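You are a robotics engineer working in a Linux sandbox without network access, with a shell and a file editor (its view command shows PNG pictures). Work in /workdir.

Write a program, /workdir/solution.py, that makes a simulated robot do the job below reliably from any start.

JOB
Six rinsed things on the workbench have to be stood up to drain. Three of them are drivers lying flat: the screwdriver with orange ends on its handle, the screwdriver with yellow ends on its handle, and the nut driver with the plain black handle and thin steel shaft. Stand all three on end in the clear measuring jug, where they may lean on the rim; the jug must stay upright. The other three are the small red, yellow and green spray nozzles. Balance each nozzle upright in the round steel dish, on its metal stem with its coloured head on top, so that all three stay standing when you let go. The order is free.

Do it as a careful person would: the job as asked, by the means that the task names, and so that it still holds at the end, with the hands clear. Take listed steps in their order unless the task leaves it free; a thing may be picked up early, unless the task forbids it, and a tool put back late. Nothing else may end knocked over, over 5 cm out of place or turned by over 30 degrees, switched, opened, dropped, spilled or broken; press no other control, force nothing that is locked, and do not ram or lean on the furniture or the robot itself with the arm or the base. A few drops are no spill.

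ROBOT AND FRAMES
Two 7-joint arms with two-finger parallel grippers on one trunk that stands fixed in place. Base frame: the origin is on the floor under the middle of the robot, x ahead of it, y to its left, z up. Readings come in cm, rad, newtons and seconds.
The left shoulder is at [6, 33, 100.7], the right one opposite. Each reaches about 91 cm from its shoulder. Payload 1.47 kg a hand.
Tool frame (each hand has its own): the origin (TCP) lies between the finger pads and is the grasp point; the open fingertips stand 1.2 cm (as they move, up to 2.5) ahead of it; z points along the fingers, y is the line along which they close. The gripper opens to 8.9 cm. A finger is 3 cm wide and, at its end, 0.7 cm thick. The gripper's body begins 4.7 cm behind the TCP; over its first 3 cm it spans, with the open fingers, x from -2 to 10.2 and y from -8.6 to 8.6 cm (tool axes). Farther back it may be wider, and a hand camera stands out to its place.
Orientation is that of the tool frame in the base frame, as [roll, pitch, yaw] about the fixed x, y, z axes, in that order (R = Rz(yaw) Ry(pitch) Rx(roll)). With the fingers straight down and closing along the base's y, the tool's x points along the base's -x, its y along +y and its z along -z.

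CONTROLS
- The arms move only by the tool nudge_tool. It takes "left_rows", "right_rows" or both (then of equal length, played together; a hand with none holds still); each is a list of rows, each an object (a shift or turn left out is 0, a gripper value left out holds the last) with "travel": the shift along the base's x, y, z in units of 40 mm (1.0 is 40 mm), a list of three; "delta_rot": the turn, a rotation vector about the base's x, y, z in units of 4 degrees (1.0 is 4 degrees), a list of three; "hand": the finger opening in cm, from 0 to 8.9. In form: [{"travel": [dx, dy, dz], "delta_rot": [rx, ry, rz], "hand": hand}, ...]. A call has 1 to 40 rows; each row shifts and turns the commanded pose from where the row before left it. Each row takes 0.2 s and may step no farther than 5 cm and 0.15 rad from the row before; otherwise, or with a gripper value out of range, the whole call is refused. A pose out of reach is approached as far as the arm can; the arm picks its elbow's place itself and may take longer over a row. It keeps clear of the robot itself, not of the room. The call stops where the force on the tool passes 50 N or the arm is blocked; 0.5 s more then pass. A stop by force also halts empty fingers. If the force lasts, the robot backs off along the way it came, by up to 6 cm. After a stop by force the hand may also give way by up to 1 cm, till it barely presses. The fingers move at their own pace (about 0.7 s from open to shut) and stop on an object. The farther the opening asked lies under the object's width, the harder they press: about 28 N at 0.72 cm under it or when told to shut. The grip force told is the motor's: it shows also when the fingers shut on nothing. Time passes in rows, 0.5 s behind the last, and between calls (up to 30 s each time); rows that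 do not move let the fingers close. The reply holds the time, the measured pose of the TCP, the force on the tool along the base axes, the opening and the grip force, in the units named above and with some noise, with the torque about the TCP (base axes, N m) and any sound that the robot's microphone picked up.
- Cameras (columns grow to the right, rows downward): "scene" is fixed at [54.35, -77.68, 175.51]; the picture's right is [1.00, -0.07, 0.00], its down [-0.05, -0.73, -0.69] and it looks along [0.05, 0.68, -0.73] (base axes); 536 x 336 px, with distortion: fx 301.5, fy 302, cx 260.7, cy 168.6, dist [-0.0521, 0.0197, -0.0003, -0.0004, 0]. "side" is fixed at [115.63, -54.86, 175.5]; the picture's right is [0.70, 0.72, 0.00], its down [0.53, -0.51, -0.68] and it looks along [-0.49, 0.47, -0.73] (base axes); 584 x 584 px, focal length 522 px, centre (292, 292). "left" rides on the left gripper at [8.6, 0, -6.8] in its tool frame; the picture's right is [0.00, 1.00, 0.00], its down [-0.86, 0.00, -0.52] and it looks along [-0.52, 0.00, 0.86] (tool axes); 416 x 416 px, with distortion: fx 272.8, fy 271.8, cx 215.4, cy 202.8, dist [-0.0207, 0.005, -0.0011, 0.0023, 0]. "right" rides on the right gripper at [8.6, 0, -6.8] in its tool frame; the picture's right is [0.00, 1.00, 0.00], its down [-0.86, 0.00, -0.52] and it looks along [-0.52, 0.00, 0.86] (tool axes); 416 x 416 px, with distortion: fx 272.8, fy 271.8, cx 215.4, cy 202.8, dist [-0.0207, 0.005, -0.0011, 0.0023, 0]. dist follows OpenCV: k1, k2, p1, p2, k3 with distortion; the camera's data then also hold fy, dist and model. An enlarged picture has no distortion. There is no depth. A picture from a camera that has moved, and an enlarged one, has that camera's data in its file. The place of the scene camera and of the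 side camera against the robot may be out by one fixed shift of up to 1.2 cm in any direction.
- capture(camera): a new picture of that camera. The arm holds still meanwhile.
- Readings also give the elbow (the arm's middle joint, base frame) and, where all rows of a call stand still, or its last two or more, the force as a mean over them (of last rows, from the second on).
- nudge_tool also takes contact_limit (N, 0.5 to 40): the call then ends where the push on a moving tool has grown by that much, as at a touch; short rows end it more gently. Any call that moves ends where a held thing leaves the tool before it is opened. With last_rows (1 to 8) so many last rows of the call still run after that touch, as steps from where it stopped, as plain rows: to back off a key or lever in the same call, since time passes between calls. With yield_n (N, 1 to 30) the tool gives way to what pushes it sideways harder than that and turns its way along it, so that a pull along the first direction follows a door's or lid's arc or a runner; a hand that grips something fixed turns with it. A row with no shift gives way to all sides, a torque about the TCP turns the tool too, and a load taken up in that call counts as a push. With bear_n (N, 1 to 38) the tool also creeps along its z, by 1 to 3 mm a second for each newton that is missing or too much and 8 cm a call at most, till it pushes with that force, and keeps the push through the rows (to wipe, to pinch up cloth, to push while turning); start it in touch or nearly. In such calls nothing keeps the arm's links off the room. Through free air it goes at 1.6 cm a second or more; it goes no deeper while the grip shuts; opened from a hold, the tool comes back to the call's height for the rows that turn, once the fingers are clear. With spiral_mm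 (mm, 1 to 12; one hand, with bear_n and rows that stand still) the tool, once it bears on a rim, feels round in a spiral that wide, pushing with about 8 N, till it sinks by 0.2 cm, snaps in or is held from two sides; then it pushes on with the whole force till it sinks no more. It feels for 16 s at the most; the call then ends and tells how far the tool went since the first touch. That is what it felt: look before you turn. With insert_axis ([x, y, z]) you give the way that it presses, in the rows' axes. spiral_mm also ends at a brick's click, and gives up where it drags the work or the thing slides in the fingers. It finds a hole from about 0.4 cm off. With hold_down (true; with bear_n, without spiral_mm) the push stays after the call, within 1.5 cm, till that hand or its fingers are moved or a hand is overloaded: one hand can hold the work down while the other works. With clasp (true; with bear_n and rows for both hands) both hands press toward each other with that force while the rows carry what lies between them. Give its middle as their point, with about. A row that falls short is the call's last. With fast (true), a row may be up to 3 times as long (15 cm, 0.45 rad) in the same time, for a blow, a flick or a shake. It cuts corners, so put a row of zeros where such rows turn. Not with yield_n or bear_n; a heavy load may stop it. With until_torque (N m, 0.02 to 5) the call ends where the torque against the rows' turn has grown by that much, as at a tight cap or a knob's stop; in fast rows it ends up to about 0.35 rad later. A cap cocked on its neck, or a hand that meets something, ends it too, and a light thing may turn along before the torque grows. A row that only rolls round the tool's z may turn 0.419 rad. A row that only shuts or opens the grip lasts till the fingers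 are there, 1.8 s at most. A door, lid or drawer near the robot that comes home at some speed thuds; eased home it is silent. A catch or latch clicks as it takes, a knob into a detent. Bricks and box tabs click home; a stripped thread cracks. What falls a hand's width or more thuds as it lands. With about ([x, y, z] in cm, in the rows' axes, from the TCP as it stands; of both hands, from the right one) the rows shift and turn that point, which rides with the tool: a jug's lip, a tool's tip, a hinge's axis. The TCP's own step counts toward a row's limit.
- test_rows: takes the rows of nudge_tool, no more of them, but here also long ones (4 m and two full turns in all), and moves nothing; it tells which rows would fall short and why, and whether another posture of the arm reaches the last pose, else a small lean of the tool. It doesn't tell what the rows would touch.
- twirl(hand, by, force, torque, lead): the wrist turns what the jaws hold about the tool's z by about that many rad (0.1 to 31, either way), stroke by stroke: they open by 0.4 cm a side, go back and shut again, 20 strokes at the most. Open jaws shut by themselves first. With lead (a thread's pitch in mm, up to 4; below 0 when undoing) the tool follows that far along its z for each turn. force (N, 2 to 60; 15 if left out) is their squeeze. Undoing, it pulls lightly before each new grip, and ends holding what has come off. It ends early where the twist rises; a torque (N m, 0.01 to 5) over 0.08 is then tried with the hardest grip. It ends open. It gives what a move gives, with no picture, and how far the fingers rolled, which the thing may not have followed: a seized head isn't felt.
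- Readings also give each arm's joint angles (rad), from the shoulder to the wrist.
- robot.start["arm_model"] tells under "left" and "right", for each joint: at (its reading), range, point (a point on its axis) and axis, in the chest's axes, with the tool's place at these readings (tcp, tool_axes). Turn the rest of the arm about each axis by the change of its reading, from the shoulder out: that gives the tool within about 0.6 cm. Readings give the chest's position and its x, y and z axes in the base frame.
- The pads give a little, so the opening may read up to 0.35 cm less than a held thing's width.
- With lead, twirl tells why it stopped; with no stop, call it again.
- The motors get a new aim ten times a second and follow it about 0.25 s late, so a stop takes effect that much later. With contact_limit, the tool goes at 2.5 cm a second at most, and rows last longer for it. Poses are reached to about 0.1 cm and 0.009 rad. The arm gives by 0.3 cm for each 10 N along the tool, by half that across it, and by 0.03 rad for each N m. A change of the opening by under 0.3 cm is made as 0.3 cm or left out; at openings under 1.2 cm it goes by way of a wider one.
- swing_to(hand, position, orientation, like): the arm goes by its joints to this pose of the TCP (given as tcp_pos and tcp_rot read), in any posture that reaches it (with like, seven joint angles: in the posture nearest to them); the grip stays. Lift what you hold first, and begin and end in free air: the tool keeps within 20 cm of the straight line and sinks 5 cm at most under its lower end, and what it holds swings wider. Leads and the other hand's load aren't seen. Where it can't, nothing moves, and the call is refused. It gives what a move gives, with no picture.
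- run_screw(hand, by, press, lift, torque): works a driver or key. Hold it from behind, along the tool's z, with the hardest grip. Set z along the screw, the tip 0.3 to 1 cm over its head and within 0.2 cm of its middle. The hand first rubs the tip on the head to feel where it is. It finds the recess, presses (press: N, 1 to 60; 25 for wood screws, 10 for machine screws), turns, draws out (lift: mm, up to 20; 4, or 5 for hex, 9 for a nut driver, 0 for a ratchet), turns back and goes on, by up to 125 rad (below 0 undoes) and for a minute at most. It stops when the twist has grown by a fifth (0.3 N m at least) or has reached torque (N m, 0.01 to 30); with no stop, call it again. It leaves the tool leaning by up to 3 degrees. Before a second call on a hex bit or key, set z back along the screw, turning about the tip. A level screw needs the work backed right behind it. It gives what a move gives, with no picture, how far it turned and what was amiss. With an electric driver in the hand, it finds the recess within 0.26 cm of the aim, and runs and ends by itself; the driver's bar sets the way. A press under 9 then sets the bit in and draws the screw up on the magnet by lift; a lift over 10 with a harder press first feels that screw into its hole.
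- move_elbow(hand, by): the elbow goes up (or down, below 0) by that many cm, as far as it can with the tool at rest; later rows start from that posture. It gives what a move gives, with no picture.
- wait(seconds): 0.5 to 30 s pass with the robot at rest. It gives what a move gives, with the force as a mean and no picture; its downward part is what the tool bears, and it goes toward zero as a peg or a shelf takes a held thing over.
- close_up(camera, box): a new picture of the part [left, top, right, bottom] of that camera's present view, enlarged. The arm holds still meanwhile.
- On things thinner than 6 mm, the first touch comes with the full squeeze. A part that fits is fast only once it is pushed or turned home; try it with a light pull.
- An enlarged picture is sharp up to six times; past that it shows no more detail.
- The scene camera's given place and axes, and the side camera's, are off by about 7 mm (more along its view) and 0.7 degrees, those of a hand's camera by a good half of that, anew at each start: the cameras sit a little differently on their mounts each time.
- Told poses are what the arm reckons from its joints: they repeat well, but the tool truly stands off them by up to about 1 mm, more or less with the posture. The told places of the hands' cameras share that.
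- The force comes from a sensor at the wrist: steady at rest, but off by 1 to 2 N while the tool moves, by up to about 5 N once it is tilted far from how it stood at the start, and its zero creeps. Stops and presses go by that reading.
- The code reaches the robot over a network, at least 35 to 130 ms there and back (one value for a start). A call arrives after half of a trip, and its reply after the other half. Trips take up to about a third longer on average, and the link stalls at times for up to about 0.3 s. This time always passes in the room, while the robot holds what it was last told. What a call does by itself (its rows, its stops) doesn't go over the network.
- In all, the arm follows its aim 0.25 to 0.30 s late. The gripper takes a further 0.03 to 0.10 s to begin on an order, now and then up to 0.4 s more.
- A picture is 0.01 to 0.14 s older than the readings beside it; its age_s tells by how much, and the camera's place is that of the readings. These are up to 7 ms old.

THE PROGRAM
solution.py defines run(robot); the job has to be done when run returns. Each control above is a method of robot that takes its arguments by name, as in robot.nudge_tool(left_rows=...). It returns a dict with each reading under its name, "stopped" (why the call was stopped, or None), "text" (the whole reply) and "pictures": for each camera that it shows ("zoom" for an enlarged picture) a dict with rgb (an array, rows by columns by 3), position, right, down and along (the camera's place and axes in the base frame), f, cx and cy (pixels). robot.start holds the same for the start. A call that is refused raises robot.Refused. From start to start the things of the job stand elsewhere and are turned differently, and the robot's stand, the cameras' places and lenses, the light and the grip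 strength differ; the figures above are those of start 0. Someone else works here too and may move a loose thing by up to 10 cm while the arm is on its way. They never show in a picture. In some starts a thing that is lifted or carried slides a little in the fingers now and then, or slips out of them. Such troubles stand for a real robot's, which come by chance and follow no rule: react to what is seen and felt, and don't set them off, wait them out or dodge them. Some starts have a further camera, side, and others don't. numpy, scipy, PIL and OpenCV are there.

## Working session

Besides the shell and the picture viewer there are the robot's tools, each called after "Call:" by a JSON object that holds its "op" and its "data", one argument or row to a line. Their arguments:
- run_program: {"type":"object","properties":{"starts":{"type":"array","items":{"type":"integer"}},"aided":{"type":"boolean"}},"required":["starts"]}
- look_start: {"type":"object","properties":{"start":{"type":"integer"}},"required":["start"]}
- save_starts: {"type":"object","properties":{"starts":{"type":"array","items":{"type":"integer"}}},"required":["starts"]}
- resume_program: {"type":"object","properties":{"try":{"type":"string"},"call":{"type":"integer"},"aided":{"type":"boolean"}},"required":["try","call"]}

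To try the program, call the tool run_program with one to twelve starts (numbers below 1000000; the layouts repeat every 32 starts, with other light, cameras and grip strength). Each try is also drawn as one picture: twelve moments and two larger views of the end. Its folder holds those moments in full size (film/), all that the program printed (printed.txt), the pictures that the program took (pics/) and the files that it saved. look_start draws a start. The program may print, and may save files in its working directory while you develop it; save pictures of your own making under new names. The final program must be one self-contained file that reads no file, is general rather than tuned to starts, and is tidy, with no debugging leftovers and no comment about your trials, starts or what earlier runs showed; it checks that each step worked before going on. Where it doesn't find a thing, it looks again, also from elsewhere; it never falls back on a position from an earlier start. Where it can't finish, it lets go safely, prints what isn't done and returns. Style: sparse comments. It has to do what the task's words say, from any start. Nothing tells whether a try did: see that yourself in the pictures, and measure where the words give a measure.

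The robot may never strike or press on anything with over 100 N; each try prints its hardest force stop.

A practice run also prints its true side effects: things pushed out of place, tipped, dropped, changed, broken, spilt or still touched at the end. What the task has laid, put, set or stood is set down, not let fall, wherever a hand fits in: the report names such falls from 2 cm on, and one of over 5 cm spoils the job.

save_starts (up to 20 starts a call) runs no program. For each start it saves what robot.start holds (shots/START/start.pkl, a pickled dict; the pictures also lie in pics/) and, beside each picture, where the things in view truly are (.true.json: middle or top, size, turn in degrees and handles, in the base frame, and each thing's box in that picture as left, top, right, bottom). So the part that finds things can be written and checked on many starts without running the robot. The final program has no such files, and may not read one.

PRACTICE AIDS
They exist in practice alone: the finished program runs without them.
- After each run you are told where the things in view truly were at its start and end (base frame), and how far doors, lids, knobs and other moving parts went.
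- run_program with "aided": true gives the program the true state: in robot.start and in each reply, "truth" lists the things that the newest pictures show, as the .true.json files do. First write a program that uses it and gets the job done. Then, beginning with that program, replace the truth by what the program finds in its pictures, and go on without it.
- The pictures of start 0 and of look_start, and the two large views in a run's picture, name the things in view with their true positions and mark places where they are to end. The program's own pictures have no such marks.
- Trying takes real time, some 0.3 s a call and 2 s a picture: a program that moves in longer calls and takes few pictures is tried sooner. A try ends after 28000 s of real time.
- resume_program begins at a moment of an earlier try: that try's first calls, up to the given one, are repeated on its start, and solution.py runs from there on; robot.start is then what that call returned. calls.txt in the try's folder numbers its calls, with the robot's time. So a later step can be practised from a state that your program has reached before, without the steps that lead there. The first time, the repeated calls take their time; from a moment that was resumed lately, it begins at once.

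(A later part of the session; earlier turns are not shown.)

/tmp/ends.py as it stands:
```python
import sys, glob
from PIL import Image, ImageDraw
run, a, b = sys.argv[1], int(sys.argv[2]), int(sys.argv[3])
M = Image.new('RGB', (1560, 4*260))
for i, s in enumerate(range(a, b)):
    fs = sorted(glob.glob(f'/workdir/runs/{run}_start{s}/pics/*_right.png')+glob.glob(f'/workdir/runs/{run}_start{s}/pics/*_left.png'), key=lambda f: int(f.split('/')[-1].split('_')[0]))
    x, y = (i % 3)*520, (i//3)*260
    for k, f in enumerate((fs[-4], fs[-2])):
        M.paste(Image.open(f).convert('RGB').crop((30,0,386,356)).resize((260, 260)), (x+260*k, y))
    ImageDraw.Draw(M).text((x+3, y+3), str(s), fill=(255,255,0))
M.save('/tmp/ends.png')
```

View /tmp/ends.png

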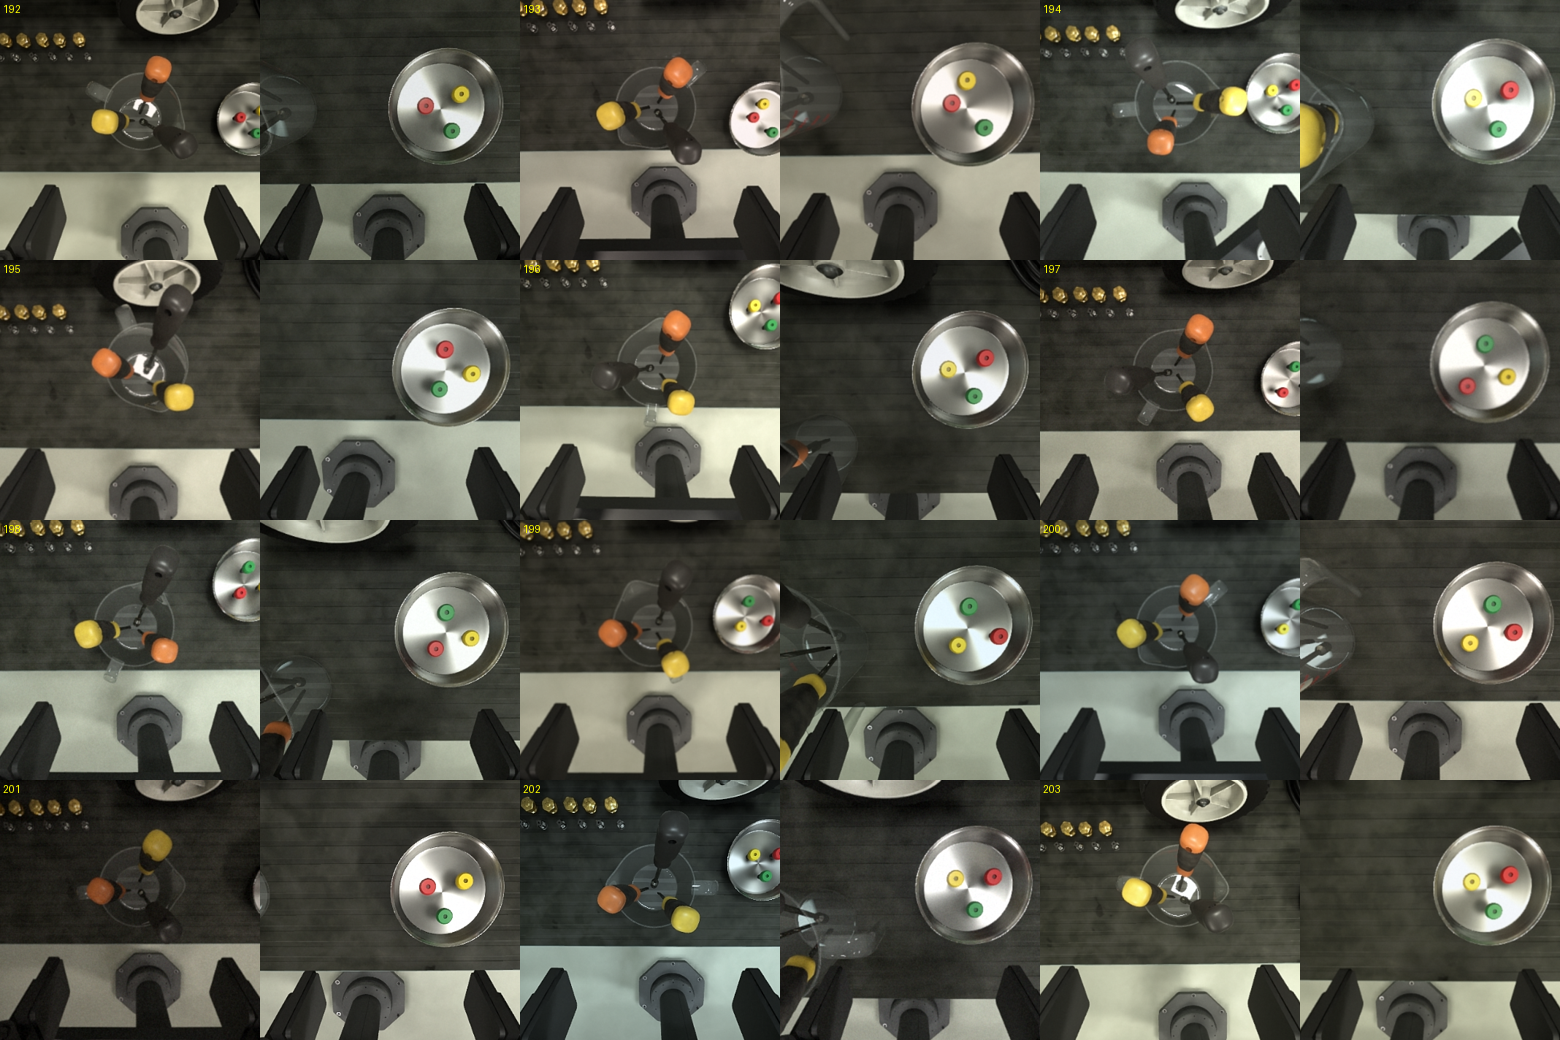

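View /workdir/runs/032_start194/film.png

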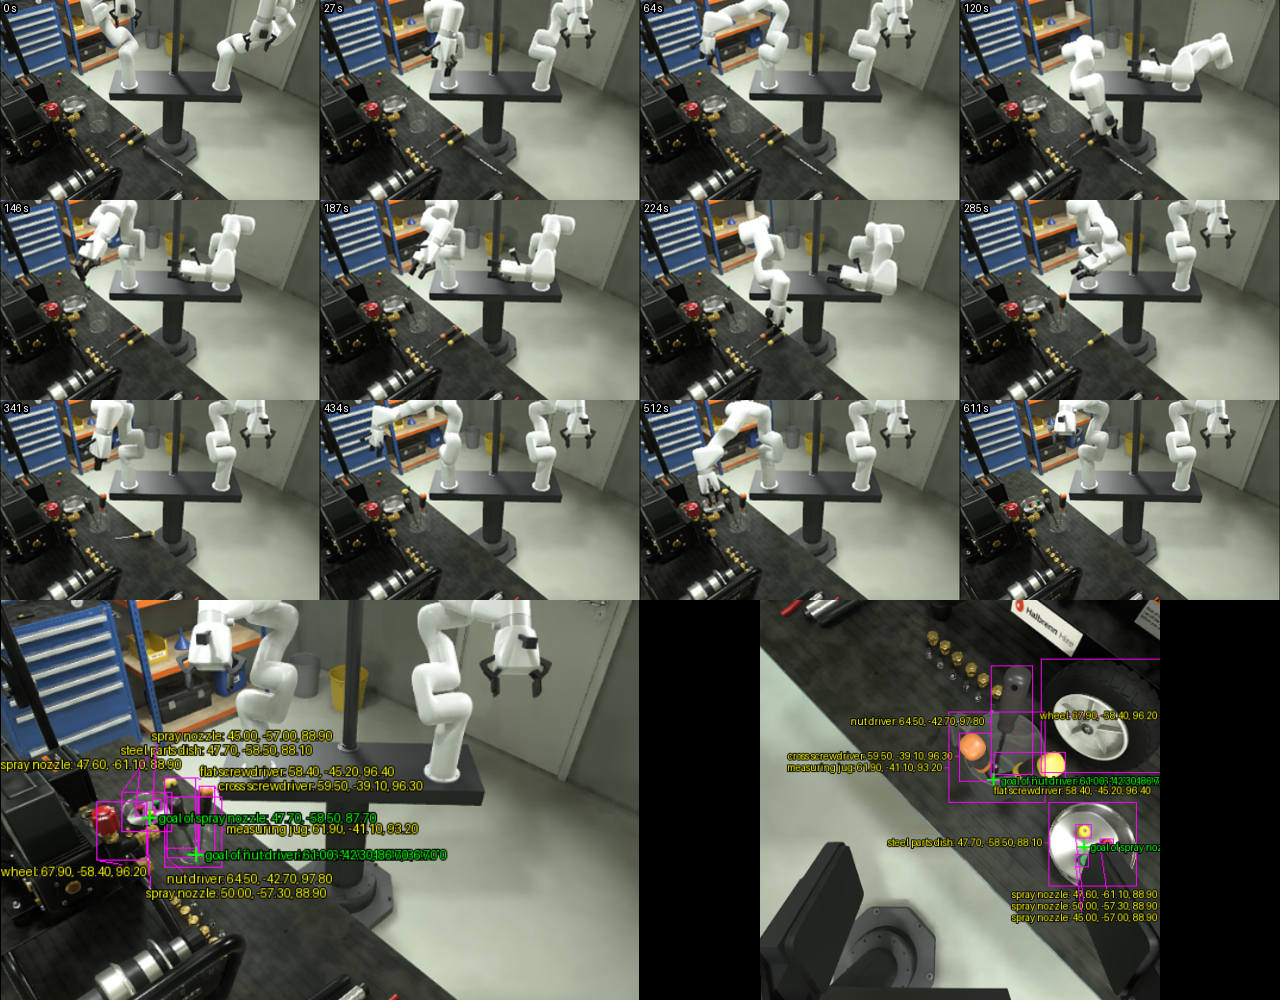

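Call:
{"op": "run_program", "data": {
  "starts": [204,205,206,207,208,209,210,211,212,213,214,215]
}}

```text
start 204: the program ran to its end; ended at 596 s after 298 calls; force stops 0; side effects: none; picture: runs/033_start204/film.png
truly, at the start (base frame, cm): cross screwdriver middle [62.1, 16.4, 87.5], turned 88.0 degrees; measuring jug middle [78.3, 4.9, 93.2], turned 179.0 degrees; flat screwdriver middle [68.3, 32.7, 87.5], turned 180.0 degrees; nut driver middle [69.1, 42.0, 87.5], turned 2.0 degrees; spray nozzle middle [60.8, -47.7, 87.5], turned 28.0 degrees; steel parts dish middle [69.2, -15.4, 88.1], turned 92.0 degrees; spray nozzle middle [71.5, -29.4, 87.5], turned 131.0 degrees; spray nozzle middle [73.9, -42.0, 87.5], turned 126.0 degrees
truly, at the end (base frame, cm): cross screwdriver middle [81.5, 2.7, 96.5], turned 146.0 degrees; measuring jug middle [78.3, 5.0, 93.2], turned 178.0 degrees; flat screwdriver middle [79.9, 8.5, 97.0], turned -120.0 degrees; nut driver middle [75.8, 5.2, 97.7], turned 19.0 degrees; spray nozzle middle [70.0, -13.1, 88.9], turned 118.0 degrees; steel parts dish middle [69.2, -15.4, 88.1], turned 92.0 degrees; spray nozzle middle [71.3, -17.4, 88.9], turned 92.0 degrees; spray nozzle middle [66.5, -16.2, 88.9], turned 149.0 degrees
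truly, parts that move: on button slides from 0 (shut) to 4 (open) mm: -0 at the start, -0 to -0 on the way, -0 at the end; off button slides from 0 (shut) to 4 (open) mm: -0 at the start, -0 to -0 on the way, -0 at the end; wheel turns from 0 (shut) to 360 (open) degrees: -0 at the start, -0 to -0 on the way, -0 at the end; coupler sleeve slides from 0 (shut) to 5 (open) mm: -0 at the start, -0 to -0 on the way, -0 at the end; warning tag turns from 0 (shut) to 80 (open) degrees: -0 at the start, -0 to -0 on the way, -0 at the end; pressure knob turns from 0 (shut) to 330 (open) degrees: 0 at the start, 0 to 0 on the way, 0 at the end; torque setting grip turns from 0 (shut) to 300 (open) degrees: 0 at the start, 0 to 0 on the way, 0 at the end; motor fan turns from 0 (shut) to 360 (open) degrees: 0 at the start, 0 to 0 on the way, 0 at the end
nut driver: it slipped out of the fingers
All six things stand.

start 205: the program ran to its end; ended at 598 s after 278 calls; force stops 0; side effects: none; picture: runs/033_start205/film.png
truly, at the start (base frame, cm): cross screwdriver middle [72.0, 24.9, 87.5], turned -17.0 degrees; measuring jug middle [73.6, 4.1, 93.2], turned -9.0 degrees; flat screwdriver middle [72.2, 46.3, 87.5], turned -6.0 degrees; nut driver middle [72.0, 36.8, 87.5], turned -10.0 degrees; spray nozzle middle [65.4, -35.0, 87.5], turned 10.0 degrees; steel parts dish middle [74.9, -14.7, 88.1], turned 176.0 degrees; spray nozzle middle [80.5, -49.5, 87.5], turned 87.0 degrees; spray nozzle middle [72.4, -58.0, 87.5], turned 7.0 degrees
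truly, at the end (base frame, cm): cross screwdriver middle [69.3, 2.2, 96.4], turned 43.0 degrees; measuring jug middle [73.6, 4.1, 93.2], turned -9.0 degrees; flat screwdriver middle [75.0, 2.7, 97.0], turned 148.0 degrees; nut driver middle [71.6, 8.3, 97.7], turned -96.0 degrees; spray nozzle middle [75.5, -12.2, 88.9], turned 87.0 degrees; steel parts dish middle [74.9, -14.7, 88.1], turned 176.0 degrees; spray nozzle middle [76.9, -16.8, 88.9], turned 55.0 degrees; spray nozzle middle [72.4, -16.1, 88.9], turned 26.0 degrees
truly, parts that move: on button slides from 0 (shut) to 4 (open) mm: -0 at the start, -0 to -0 on the way, -0 at the end; off button slides from 0 (shut) to 4 (open) mm: -0 at the start, -0 to -0 on the way, -0 at the end; wheel turns from 0 (shut) to 360 (open) degrees: -0 at the start, -0 to -0 on the way, -0 at the end; warning tag turns from 0 (shut) to 80 (open) degrees: -0 at the start, -0 to -0 on the way, -0 at the end; coupler sleeve slides from 0 (shut) to 5 (open) mm: -0 at the start, -0 to -0 on the way, -0 at the end; pressure knob turns from 0 (shut) to 330 (open) degrees: 0 at the start, 0 to 0 on the way, 0 at the end; torque setting grip turns from 0 (shut) to 300 (open) degrees: 0 at the start, 0 to 0 on the way, 0 at the end; motor fan turns from 0 (shut) to 360 (open) degrees: 0 at the start, 0 to 0 on the way, 0 at the end
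All six things stand.

start 206: the program ran to its end; ended at 561 s after 279 calls; force stops 0; side effects: none; picture: runs/033_start206/film.png
truly, at the start (base frame, cm): cross screwdriver middle [65.0, 24.0, 87.5], turned 0.0 degrees; measuring jug middle [64.2, 7.8, 93.2], turned 176.0 degrees; flat screwdriver middle [65.0, 30.0, 87.5], turned 0.0 degrees; nut driver middle [66.7, 50.3, 87.5], turned 166.0 degrees; spray nozzle middle [58.1, -28.6, 87.5], turned -70.0 degrees; steel parts dish middle [69.2, -13.5, 88.1], turned 29.0 degrees; spray nozzle middle [55.4, -45.0, 87.5], turned 73.0 degrees; spray nozzle middle [58.2, -50.0, 87.5], turned -119.0 degrees
truly, at the end (base frame, cm): cross screwdriver middle [62.8, 5.8, 96.4], turned 47.0 degrees; measuring jug middle [64.2, 7.8, 93.2], turned 176.0 degrees; flat screwdriver middle [68.8, 6.6, 96.9], turned 151.0 degrees; nut driver middle [65.2, 11.8, 97.7], turned -92.0 degrees; spray nozzle middle [69.6, -10.8, 88.9], turned 3.0 degrees; steel parts dish middle [69.2, -13.5, 88.1], turned 29.0 degrees; spray nozzle middle [71.2, -15.4, 88.9], turned 44.0 degrees; spray nozzle middle [66.8, -15.0, 88.9], turned -85.0 degrees; coupler sleeve middle [86.8, 31.8, 120.9], slid to -0.0 (shut 0.0, open 0.5)
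truly, parts that move: coupler sleeve slides from 0 (shut) to 5 (open) mm: -0 at the start, -0 to -0 on the way, -0 at the end; on button slides from 0 (shut) to 4 (open) mm: -0 at the start, -0 to -0 on the way, -0 at the end; off button slides from 0 (shut) to 4 (open) mm: -0 at the start, -0 to -0 on the way, -0 at the end; wheel turns from 0 (shut) to 360 (open) degrees: -0 at the start, -0 to -0 on the way, -0 at the end; warning tag turns from 0 (shut) to 80 (open) degrees: -0 at the start, -0 to -0 on the way, -0 at the end; pressure knob turns from 0 (shut) to 330 (open) degrees: 0 at the start, 0 to 0 on the way, 0 at the end; torque setting grip turns from 0 (shut) to 300 (open) degrees: 0 at the start, 0 to 0 on the way, 0 at the end; motor fan turns from 0 (shut) to 360 (open) degrees: 0 at the start, 0 to 0 on the way, 0 at the end
All six things stand.

start 207: the program ran to its end; ended at 560 s after 275 calls; force stops 0; side effects: none; picture: runs/033_start207/film.png
truly, at the start (base frame, cm): cross screwdriver middle [65.0, 29.0, 87.5], turned 0.0 degrees; measuring jug middle [66.5, 11.5, 93.2], turned -123.0 degrees; flat screwdriver middle [65.0, 35.0, 87.5], turned 0.0 degrees; nut driver middle [63.2, 48.7, 87.5], turned -151.0 degrees; spray nozzle middle [74.0, -12.7, 87.5], turned -55.0 degrees; steel parts dish middle [58.6, -9.3, 88.1], turned -172.0 degrees; spray nozzle middle [54.8, -37.8, 87.5], turned 158.0 degrees; spray nozzle middle [61.6, -48.8, 87.5], turned 54.0 degrees
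truly, at the end (base frame, cm): cross screwdriver middle [70.2, 12.1, 96.5], turned 156.0 degrees; measuring jug middle [66.5, 11.5, 93.2], turned -123.0 degrees; flat screwdriver middle [64.5, 10.5, 96.9], turned 53.0 degrees; nut driver middle [66.5, 16.5, 97.7], turned -78.0 degrees; spray nozzle middle [58.5, -12.0, 88.9], turned 13.0 degrees; steel parts dish middle [58.6, -9.3, 88.1], turned -172.0 degrees; spray nozzle middle [56.5, -7.7, 88.9], turned 128.0 degrees; spray nozzle middle [61.3, -8.1, 88.9], turned 94.0 degrees; coupler sleeve middle [86.8, 36.8, 120.9], slid to -0.0 (shut 0.0, open 0.5)
truly, parts that move: coupler sleeve slides from 0 (shut) to 5 (open) mm: -0 at the start, -0 to -0 on the way, -0 at the end; on button slides from 0 (shut) to 4 (open) mm: -0 at the start, -0 to -0 on the way, -0 at the end; wheel turns from 0 (shut) to 360 (open) degrees: -0 at the start, -0 to -0 on the way, -0 at the end; warning tag turns from 0 (shut) to 80 (open) degrees: -0 at the start, -0 to -0 on the way, -0 at the end; motor fan turns from 0 (shut) to 360 (open) degrees: 0 at the start, 0 to 0 on the way, 0 at the end; pressure knob turns from 0 (shut) to 330 (open) degrees: 0 at the start, 0 to 0 on the way, 0 at the end; torque setting grip turns from 0 (shut) to 300 (open) degrees: 0 at the start, 0 to 0 on the way, 0 at the end; reset button slides from 0 (shut) to 3 (open) mm: -0 at the start, -0 to -0 on the way, -0 at the end
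All six things stand.

start 208: the program ran to its end; ended at 541 s after 275 calls; force stops 0; side effects: none; picture: runs/033_start208/film.png
truly, at the start (base frame, cm): cross screwdriver middle [70.0, 24.0, 87.5], turned 0.0 degrees; measuring jug middle [66.8, 9.3, 93.2], turned 7.0 degrees; flat screwdriver middle [70.0, 30.0, 87.5], turned 0.0 degrees; nut driver middle [69.2, 44.5, 87.5], turned 178.0 degrees; spray nozzle middle [63.1, -41.8, 87.5], turned -29.0 degrees; steel parts dish middle [75.8, -9.8, 88.1], turned -118.0 degrees; spray nozzle middle [77.2, -43.4, 87.5], turned 21.0 degrees; spray nozzle middle [65.5, -23.3, 87.5], turned -25.0 degrees
truly, at the end (base frame, cm): cross screwdriver middle [68.2, 8.3, 96.5], turned 150.0 degrees; measuring jug middle [66.8, 9.3, 93.2], turned 7.0 degrees; flat screwdriver middle [65.0, 12.9, 96.9], turned -85.0 degrees; nut driver middle [62.1, 6.8, 97.7], turned 42.0 degrees; spray nozzle middle [73.6, -7.9, 88.9], turned -59.0 degrees; steel parts dish middle [75.8, -9.8, 88.1], turned -118.0 degrees; spray nozzle middle [75.1, -12.6, 88.9], turned 108.0 degrees; spray nozzle middle [78.3, -8.9, 88.9], turned -16.0 degrees
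truly, parts that move: on button slides from 0 (shut) to 4 (open) mm: -0 at the start, -0 to -0 on the way, -0 at the end; off button slides from 0 (shut) to 4 (open) mm: -0 at the start, -0 to -0 on the way, -0 at the end; wheel turns from 0 (shut) to 360 (open) degrees: -0 at the start, -0 to -0 on the way, -0 at the end; coupler sleeve slides from 0 (shut) to 5 (open) mm: -0 at the start, -0 to -0 on the way, -0 at the end; warning tag turns from 0 (shut) to 80 (open) degrees: -0 at the start, -0 to -0 on the way, -0 at the end; pressure knob turns from 0 (shut) to 330 (open) degrees: 0 at the start, 0 to 0 on the way, 0 at the end; torque setting grip turns from 0 (shut) to 300 (open) degrees: 0 at the start, 0 to 0 on the way, 0 at the end; pliers handle turns from 0 (shut) to 24 (open) degrees: 16 at the start, 16 to 16 on the way, 16 at the end
All six things stand.

start 209: the program ran to its end; ended at 552 s after 276 calls; force stops 0; side effects: none; picture: runs/033_start209/film.png
truly, at the start (base frame, cm): cross screwdriver middle [70.0, 24.0, 87.5], turned 0.0 degrees; measuring jug middle [67.6, 8.4, 93.2], turned 6.0 degrees; flat screwdriver middle [70.0, 30.0, 87.5], turned 0.0 degrees; nut driver middle [66.9, 46.7, 87.5], turned 150.0 degrees; spray nozzle middle [78.2, -39.6, 87.5], turned -73.0 degrees; steel parts dish middle [66.8, -10.3, 88.1], turned 95.0 degrees; spray nozzle middle [64.4, -49.0, 87.5], turned 139.0 degrees; spray nozzle middle [80.5, -18.3, 87.5], turned -18.0 degrees
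truly, at the end (base frame, cm): cross screwdriver middle [68.8, 7.0, 96.5], turned 159.0 degrees; measuring jug middle [67.6, 8.3, 93.2], turned 7.0 degrees; flat screwdriver middle [65.4, 11.8, 96.8], turned -89.0 degrees; nut driver middle [63.0, 5.7, 97.7], turned 44.0 degrees; spray nozzle middle [67.1, -7.5, 88.9], turned 13.0 degrees; steel parts dish middle [66.8, -10.3, 88.1], turned 95.0 degrees; spray nozzle middle [68.9, -12.3, 88.9], turned 115.0 degrees; spray nozzle middle [64.1, -11.3, 88.9], turned -8.0 degrees
truly, parts that move: on button slides from 0 (shut) to 4 (open) mm: -0 at the start, -0 to -0 on the way, -0 at the end; off button slides from 0 (shut) to 4 (open) mm: -0 at the start, -0 to -0 on the way, -0 at the end; wheel turns from 0 (shut) to 360 (open) degrees: -0 at the start, -0 to -0 on the way, -0 at the end; coupler sleeve slides from 0 (shut) to 5 (open) mm: -0 at the start, -0 to -0 on the way, -0 at the end; warning tag turns from 0 (shut) to 80 (open) degrees: -0 at the start, -0 to -0 on the way, -0 at the end; pressure knob turns from 0 (shut) to 330 (open) degrees: 0 at the start, 0 to 0 on the way, 0 at the end; torque setting grip turns from 0 (shut) to 300 (open) degrees: 0 at the start, 0 to 0 on the way, 0 at the end; motor fan turns from 0 (shut) to 360 (open) degrees: 0 at the start, 0 to 0 on the way, 0 at the end
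All six things stand.

start 210: the program ran to its end; ended at 562 s after 276 calls; force stops 0; side effects: none; picture: runs/033_start210/film.png
truly, at the start (base frame, cm): cross screwdriver middle [70.0, 24.0, 87.5], turned 0.0 degrees; measuring jug middle [76.9, 8.1, 93.2], turned -12.0 degrees; flat screwdriver middle [70.0, 30.0, 87.5], turned 0.0 degrees; nut driver middle [64.6, 46.2, 87.5], turned -47.0 degrees; spray nozzle middle [70.7, -38.5, 87.5], turned -170.0 degrees; steel parts dish middle [70.2, -26.4, 88.1], turned 178.0 degrees; spray nozzle middle [59.4, -28.2, 87.5], turned 99.0 degrees; spray nozzle middle [81.5, -54.9, 87.5], turned -100.0 degrees
truly, at the end (base frame, cm): cross screwdriver middle [74.5, 12.0, 96.5], turned -103.0 degrees; measuring jug middle [76.9, 8.1, 93.2], turned -12.0 degrees; flat screwdriver middle [78.4, 7.5, 97.0], turned 152.0 degrees; nut driver middle [72.3, 5.9, 97.6], turned 42.0 degrees; spray nozzle middle [71.4, -24.0, 88.9], turned -119.0 degrees; steel parts dish middle [70.2, -26.4, 88.1], turned 178.0 degrees; spray nozzle middle [71.8, -28.7, 88.9], turned 40.0 degrees; spray nozzle middle [67.4, -26.8, 88.9], turned -38.0 degrees
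truly, parts that move: on button slides from 0 (shut) to 4 (open) mm: -0 at the start, -0 to -0 on the way, -0 at the end; off button slides from 0 (shut) to 4 (open) mm: -0 at the start, -0 to -0 on the way, -0 at the end; wheel turns from 0 (shut) to 360 (open) degrees: -0 at the start, -0 to -0 on the way, -0 at the end; coupler sleeve slides from 0 (shut) to 5 (open) mm: -0 at the start, -0 to -0 on the way, -0 at the end; warning tag turns from 0 (shut) to 80 (open) degrees: -0 at the start, -0 to -0 on the way, -0 at the end; pressure knob turns from 0 (shut) to 330 (open) degrees: 0 at the start, 0 to 0 on the way, 0 at the end; torque setting grip turns from 0 (shut) to 300 (open) degrees: 0 at the start, 0 to 0 on the way, 0 at the end; motor fan turns from 0 (shut) to 360 (open) degrees: 0 at the start, 0 to 0 on the way, 0 at the end
All six things stand.

start 211: the program ran to its end; ended at 652 s after 319 calls; force stops 0; side effects: none; picture: runs/033_start211/film.png
truly, at the start (base frame, cm): cross screwdriver middle [65.0, 24.0, 87.5], turned 0.0 degrees; measuring jug middle [61.9, 7.9, 93.2], turned -65.0 degrees; flat screwdriver middle [65.0, 30.0, 87.5], turned 0.0 degrees; nut driver middle [65.0, 36.0, 87.5], turned 0.0 degrees; spray nozzle middle [75.6, -14.6, 87.5], turned 2.0 degrees; steel parts dish middle [59.2, -13.5, 88.1], turned -164.0 degrees; spray nozzle middle [56.3, -31.5, 87.5], turned -138.0 degrees; spray nozzle middle [63.5, -31.7, 87.5], turned -143.0 degrees
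truly, at the end (base frame, cm): cross screwdriver middle [60.6, 12.9, 96.4], turned -96.0 degrees; measuring jug middle [61.9, 7.9, 93.2], turned -65.0 degrees; flat screwdriver middle [64.1, 7.9, 97.0], turned 155.0 degrees; nut driver middle [58.0, 7.0, 97.7], turned 43.0 degrees; spray nozzle middle [56.5, -11.4, 88.9], turned -10.0 degrees; steel parts dish middle [59.2, -13.5, 88.1], turned -164.0 degrees; spray nozzle middle [58.8, -16.2, 88.9], turned -74.0 degrees; spray nozzle middle [61.9, -12.6, 88.9], turned -124.0 degrees; coupler sleeve middle [86.8, 31.8, 120.9], slid to -0.0 (shut 0.0, open 0.5)
truly, parts that move: coupler sleeve slides from 0 (shut) to 5 (open) mm: -0 at the start, -0 to -0 on the way, -0 at the end; on button slides from 0 (shut) to 4 (open) mm: -0 at the start, -0 to -0 on the way, -0 at the end; off button slides from 0 (shut) to 4 (open) mm: -0 at the start, -0 to -0 on the way, -0 at the end; wheel turns from 0 (shut) to 360 (open) degrees: -0 at the start, -0 to -0 on the way, -0 at the end; warning tag turns from 0 (shut) to 80 (open) degrees: -0 at the start, -0 to -0 on the way, -0 at the end; pressure knob turns from 0 (shut) to 330 (open) degrees: 0 at the start, 0 to 0 on the way, 0 at the end; torque setting grip turns from 0 (shut) to 300 (open) degrees: 0 at the start, 0 to 0 on the way, 0 at the end; motor fan turns from 0 (shut) to 360 (open) degrees: 0 at the start, 0 to 0 on the way, 0 at the end
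red nozzle: the grip missed
All six things stand.

start 212: the program ran to its end; ended at 572 s after 277 calls; force stops 0; side effects: none; picture: runs/033_start212/film.png
truly, at the start (base frame, cm): cross screwdriver middle [70.0, 24.0, 87.5], turned 0.0 degrees; measuring jug middle [71.0, 10.5, 93.2], turned -90.0 degrees; flat screwdriver middle [66.0, 43.1, 87.5], turned -11.0 degrees; nut driver middle [70.0, 36.0, 87.5], turned 0.0 degrees; spray nozzle middle [68.0, -43.6, 87.5], turned 74.0 degrees; steel parts dish middle [70.9, -9.1, 88.1], turned 11.0 degrees; spray nozzle middle [74.9, -45.2, 87.5], turned -24.0 degrees; spray nozzle middle [63.1, -58.4, 87.5], turned -67.0 degrees
truly, at the end (base frame, cm): cross screwdriver middle [68.2, 9.7, 96.3], turned 45.0 degrees; measuring jug middle [71.0, 10.5, 93.2], turned -90.0 degrees; flat screwdriver middle [69.8, 15.8, 96.9], turned -89.0 degrees; nut driver middle [74.4, 11.1, 97.8], turned 166.0 degrees; spray nozzle middle [71.4, -6.5, 88.9], turned 164.0 degrees; steel parts dish middle [70.9, -9.1, 88.1], turned 11.0 degrees; spray nozzle middle [73.2, -10.7, 88.9], turned -54.0 degrees; spray nozzle middle [68.6, -10.9, 88.9], turned -23.0 degrees
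truly, parts that move: on button slides from 0 (shut) to 4 (open) mm: -0 at the start, -0 to -0 on the way, -0 at the end; off button slides from 0 (shut) to 4 (open) mm: -0 at the start, -0 to -0 on the way, -0 at the end; wheel turns from 0 (shut) to 360 (open) degrees: -0 at the start, -0 to -0 on the way, -0 at the end; coupler sleeve slides from 0 (shut) to 5 (open) mm: -0 at the start, -0 to -0 on the way, -0 at the end; warning tag turns from 0 (shut) to 80 (open) degrees: -0 at the start, -0 to -0 on the way, -0 at the end; pressure knob turns from 0 (shut) to 330 (open) degrees: 0 at the start, 0 to 0 on the way, 0 at the end; torque setting grip turns from 0 (shut) to 300 (open) degrees: 0 at the start, 0 to 0 on the way, 0 at the end; motor fan turns from 0 (shut) to 360 (open) degrees: 0 at the start, 0 to 0 on the way, 0 at the end
All six things stand.

start 213: the program ran to its end; ended at 666 s after 317 calls; force stops 0; side effects: none; picture: runs/033_start213/film.png
truly, at the start (base frame, cm): cross screwdriver middle [65.0, 19.0, 87.5], turned 0.0 degrees; measuring jug middle [62.8, 1.4, 93.2], turned -14.0 degrees; flat screwdriver middle [63.0, 27.7, 87.5], turned 7.0 degrees; nut driver middle [61.0, 42.6, 87.5], turned -146.0 degrees; spray nozzle middle [55.5, -20.6, 87.5], turned 72.0 degrees; steel parts dish middle [69.7, -17.0, 88.1], turned 94.0 degrees; spray nozzle middle [70.3, -28.2, 87.5], turned 117.0 degrees; spray nozzle middle [77.1, -28.2, 87.5], turned -96.0 degrees
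truly, at the end (base frame, cm): cross screwdriver middle [63.8, 0.3, 96.5], turned 140.0 degrees; measuring jug middle [62.8, 1.5, 93.2], turned -13.0 degrees; flat screwdriver middle [58.9, -0.5, 97.0], turned 68.0 degrees; nut driver middle [60.6, 5.7, 97.7], turned -98.0 degrees; spray nozzle middle [70.4, -14.3, 88.9], turned 132.0 degrees; steel parts dish middle [69.7, -17.0, 88.1], turned 94.0 degrees; spray nozzle middle [71.5, -18.9, 88.9], turned 148.0 degrees; spray nozzle middle [66.8, -17.6, 88.9], turned -36.0 degrees; coupler sleeve middle [86.8, 26.8, 120.9], slid to -0.0 (shut 0.0, open 0.5)
truly, parts that move: coupler sleeve slides from 0 (shut) to 5 (open) mm: -0 at the start, -0 to -0 on the way, -0 at the end; on button slides from 0 (shut) to 4 (open) mm: -0 at the start, -0 to -0 on the way, -0 at the end; off button slides from 0 (shut) to 4 (open) mm: -0 at the start, -0 to -0 on the way, -0 at the end; wheel turns from 0 (shut) to 360 (open) degrees: -0 at the start, -0 to -0 on the way, -0 at the end; warning tag turns from 0 (shut) to 80 (open) degrees: -0 at the start, -0 to -0 on the way, -0 at the end; pressure knob turns from 0 (shut) to 330 (open) degrees: 0 at the start, 0 to 0 on the way, 0 at the end; torque setting grip turns from 0 (shut) to 300 (open) degrees: 0 at the start, 0 to 0 on the way, 0 at the end; pliers handle turns from 0 (shut) to 24 (open) degrees: 16 at the start, 16 to 16 on the way, 16 at the end
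yellow screwdriver: it slipped out of the fingers
All six things stand.

start 214: the program ran to its end; ended at 573 s after 276 calls; force stops 0; side effects: none; picture: runs/033_start214/film.png
truly, at the start (base frame, cm): cross screwdriver middle [70.0, 24.0, 87.5], turned 0.0 degrees; measuring jug middle [64.5, 11.6, 93.2], turned 178.0 degrees; flat screwdriver middle [70.0, 30.0, 87.5], turned 0.0 degrees; nut driver middle [66.7, 47.5, 87.5], turned -158.0 degrees; spray nozzle middle [60.4, -26.1, 87.5], turned 122.0 degrees; steel parts dish middle [77.1, -11.1, 88.1], turned -5.0 degrees; spray nozzle middle [66.1, -35.7, 87.5], turned 41.0 degrees; spray nozzle middle [75.8, -34.2, 87.5], turned -93.0 degrees
truly, at the end (base frame, cm): cross screwdriver middle [69.0, 10.6, 96.5], turned 158.0 degrees; measuring jug middle [64.5, 11.6, 93.2], turned 178.0 degrees; flat screwdriver middle [62.9, 9.3, 96.8], turned 40.0 degrees; nut driver middle [65.2, 15.3, 97.7], turned -84.0 degrees; spray nozzle middle [79.0, -13.1, 88.9], turned 132.0 degrees; steel parts dish middle [77.1, -11.1, 88.1], turned -5.0 degrees; spray nozzle middle [77.6, -8.5, 88.9], turned 61.0 degrees; spray nozzle middle [74.3, -12.0, 88.9], turned -75.0 degrees
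truly, parts that move: on button slides from 0 (shut) to 4 (open) mm: -0 at the start, -0 to -0 on the way, -0 at the end; off button slides from 0 (shut) to 4 (open) mm: -0 at the start, -0 to -0 on the way, -0 at the end; wheel turns from 0 (shut) to 360 (open) degrees: -0 at the start, -0 to -0 on the way, -0 at the end; warning tag turns from 0 (shut) to 80 (open) degrees: -0 at the start, -0 to -0 on the way, -0 at the end; coupler sleeve slides from 0 (shut) to 5 (open) mm: -0 at the start, -0 to -0 on the way, -0 at the end; pressure knob turns from 0 (shut) to 330 (open) degrees: 0 at the start, 0 to 0 on the way, 0 at the end; torque setting grip turns from 0 (shut) to 300 (open) degrees: 0 at the start, 0 to 0 on the way, 0 at the end; motor fan turns from 0 (shut) to 360 (open) degrees: 0 at the start, 0 to 0 on the way, 0 at the end
All six things stand.

start 215: the program ran to its end; ended at 690 s after 324 calls; force stops 0; side effects: none; picture: runs/033_start215/film.png
truly, at the start (base frame, cm): cross screwdriver middle [70.0, 29.0, 87.5], turned 0.0 degrees; measuring jug middle [69.3, 10.3, 93.2], turned 14.0 degrees; flat screwdriver middle [70.0, 35.0, 87.5], turned 0.0 degrees; nut driver middle [70.0, 41.0, 87.5], turned 0.0 degrees; spray nozzle middle [76.6, -33.6, 87.5], turned -74.0 degrees; steel parts dish middle [64.7, -7.8, 88.1], turned 169.0 degrees; spray nozzle middle [81.0, -6.5, 87.5], turned 95.0 degrees; spray nozzle middle [63.8, -37.1, 87.5], turned 154.0 degrees
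truly, at the end (base frame, cm): cross screwdriver middle [66.5, 13.1, 96.3], turned -89.0 degrees; measuring jug middle [69.0, 10.4, 93.2], turned 17.0 degrees; flat screwdriver middle [70.5, 8.9, 97.0], turned 158.0 degrees; nut driver middle [64.6, 7.1, 97.7], turned 39.0 degrees; spray nozzle middle [64.3, -11.2, 88.9], turned -36.0 degrees; steel parts dish middle [64.7, -7.8, 88.1], turned 169.0 degrees; spray nozzle middle [62.2, -5.9, 88.9], turned 33.0 degrees; spray nozzle middle [67.3, -6.5, 88.9], turned -178.0 degrees
truly, parts that move: on button slides from 0 (shut) to 4 (open) mm: -0 at the start, -0 to -0 on the way, -0 at the end; off button slides from 0 (shut) to 4 (open) mm: -0 at the start, -0 to -0 on the way, -0 at the end; wheel turns from 0 (shut) to 360 (open) degrees: -0 at the start, -0 to -0 on the way, -0 at the end; warning tag turns from 0 (shut) to 80 (open) degrees: -0 at the start, -0 to -0 on the way, -0 at the end; coupler sleeve slides from 0 (shut) to 5 (open) mm: -0 at the start, -0 to -0 on the way, -0 at the end; pressure knob turns from 0 (shut) to 330 (open) degrees: 0 at the start, 0 to 0 on the way, 0 at the end; torque setting grip turns from 0 (shut) to 300 (open) degrees: 0 at the start, 0 to 0 on the way, 0 at the end; motor fan turns from 0 (shut) to 360 (open) degrees: 0 at the start, 0 to 0 on the way, 0 at the end
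red nozzle: the grip missed
All six things stand.
```

```bash
cd /workdir; python /tmp/ends.py 033 204 216; cmp solution.py runs/033_start215/solution.py && cmp solution.py runs/031_start180/solution.py && echo same; grep -n "^import\|^from" solution.py; grep -n "#" solution.py | head -40; sed -n 1,14p solution.py; cd runs; for k in "slipped" "met something" "grip missed" "no way"; do echo "$k: $(cat 03[123]_*/printed.txt | grep -c "$k") events in $(grep -l "$k" 03[123]_*/printed.txt | wc -l) starts"; done; grep -l "All six" 03[123]_*/printed.txt | wc -l
```

```text
same
5:import collections
6:import contextlib
7:import itertools
9:import cv2
10:import numpy as np
11:from scipy.ndimage import maximum_filter1d
12:from scipy.spatial.distance import cdist
13:from scipy.spatial.transform import Rotation, Slerp
247:# The washer, and on the left its loose parts, stand this far behind the bench's front edge.
338:        # Clear plastic looks lighter than the bench and darker than the floor.
380:# Lengths from the neck to the handle's end and to the tip.
556:# The height of a nozzle head's middle when the nozzle stands, lies, or rests on its head.
558:# A lying nozzle slopes down to its foot, unless it is balanced level on its head's side.
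565:    # A head's reflection in the steel dish is much paler than the head.
569:    # Glare, or the nozzle's own stem, can cut a head's patch into pieces.
942:# A pose to move to from p + away, and the joint angles there.
1030:        # Only the finger's lower corner reaches a nozzle's head, or a driver when the hand leans far.
1186:            # A nozzle that rests on its head is tipped as far as the hand can tilt back.
1243:    # The driver swings about the end of its handle as it comes.
1329:        # Things that lie on the top can only make it seem higher.
1334:        # A standing nozzle, seen from two sides, tells the top's height more exactly than the grain does.
"""Stands three drivers in the measuring jug and three spray nozzles in the steel dish.

Lengths are in cm, in the base frame unless said otherwise; p and R are a tool pose, q are joint angles.
"""
import collections
import contextlib
import itertools

import cv2
import numpy as np
from scipy.ndimage import maximum_filter1d
from scipy.spatial.distance import cdist
from scipy.spatial.transform import Rotation, Slerp

slipped: 15 events in 9 starts
met something: 7 events in 7 starts
grip missed: 5 events in 5 starts
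no way: 1 events in 1 starts
36
```

View /tmp/ends.png

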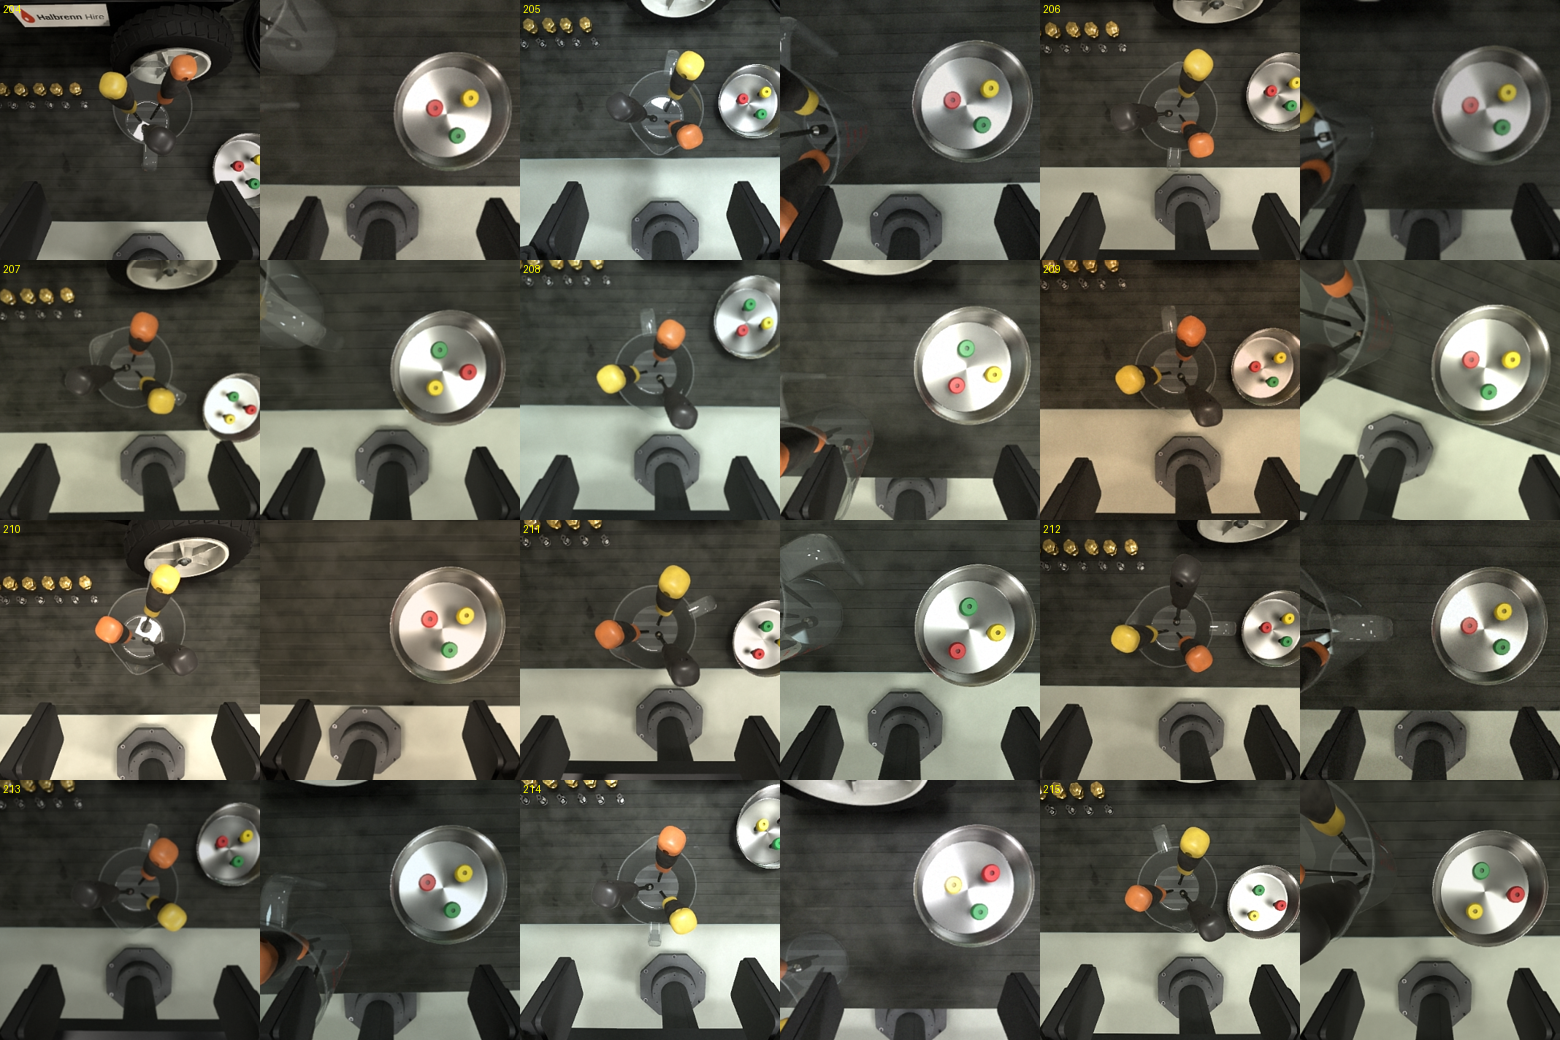

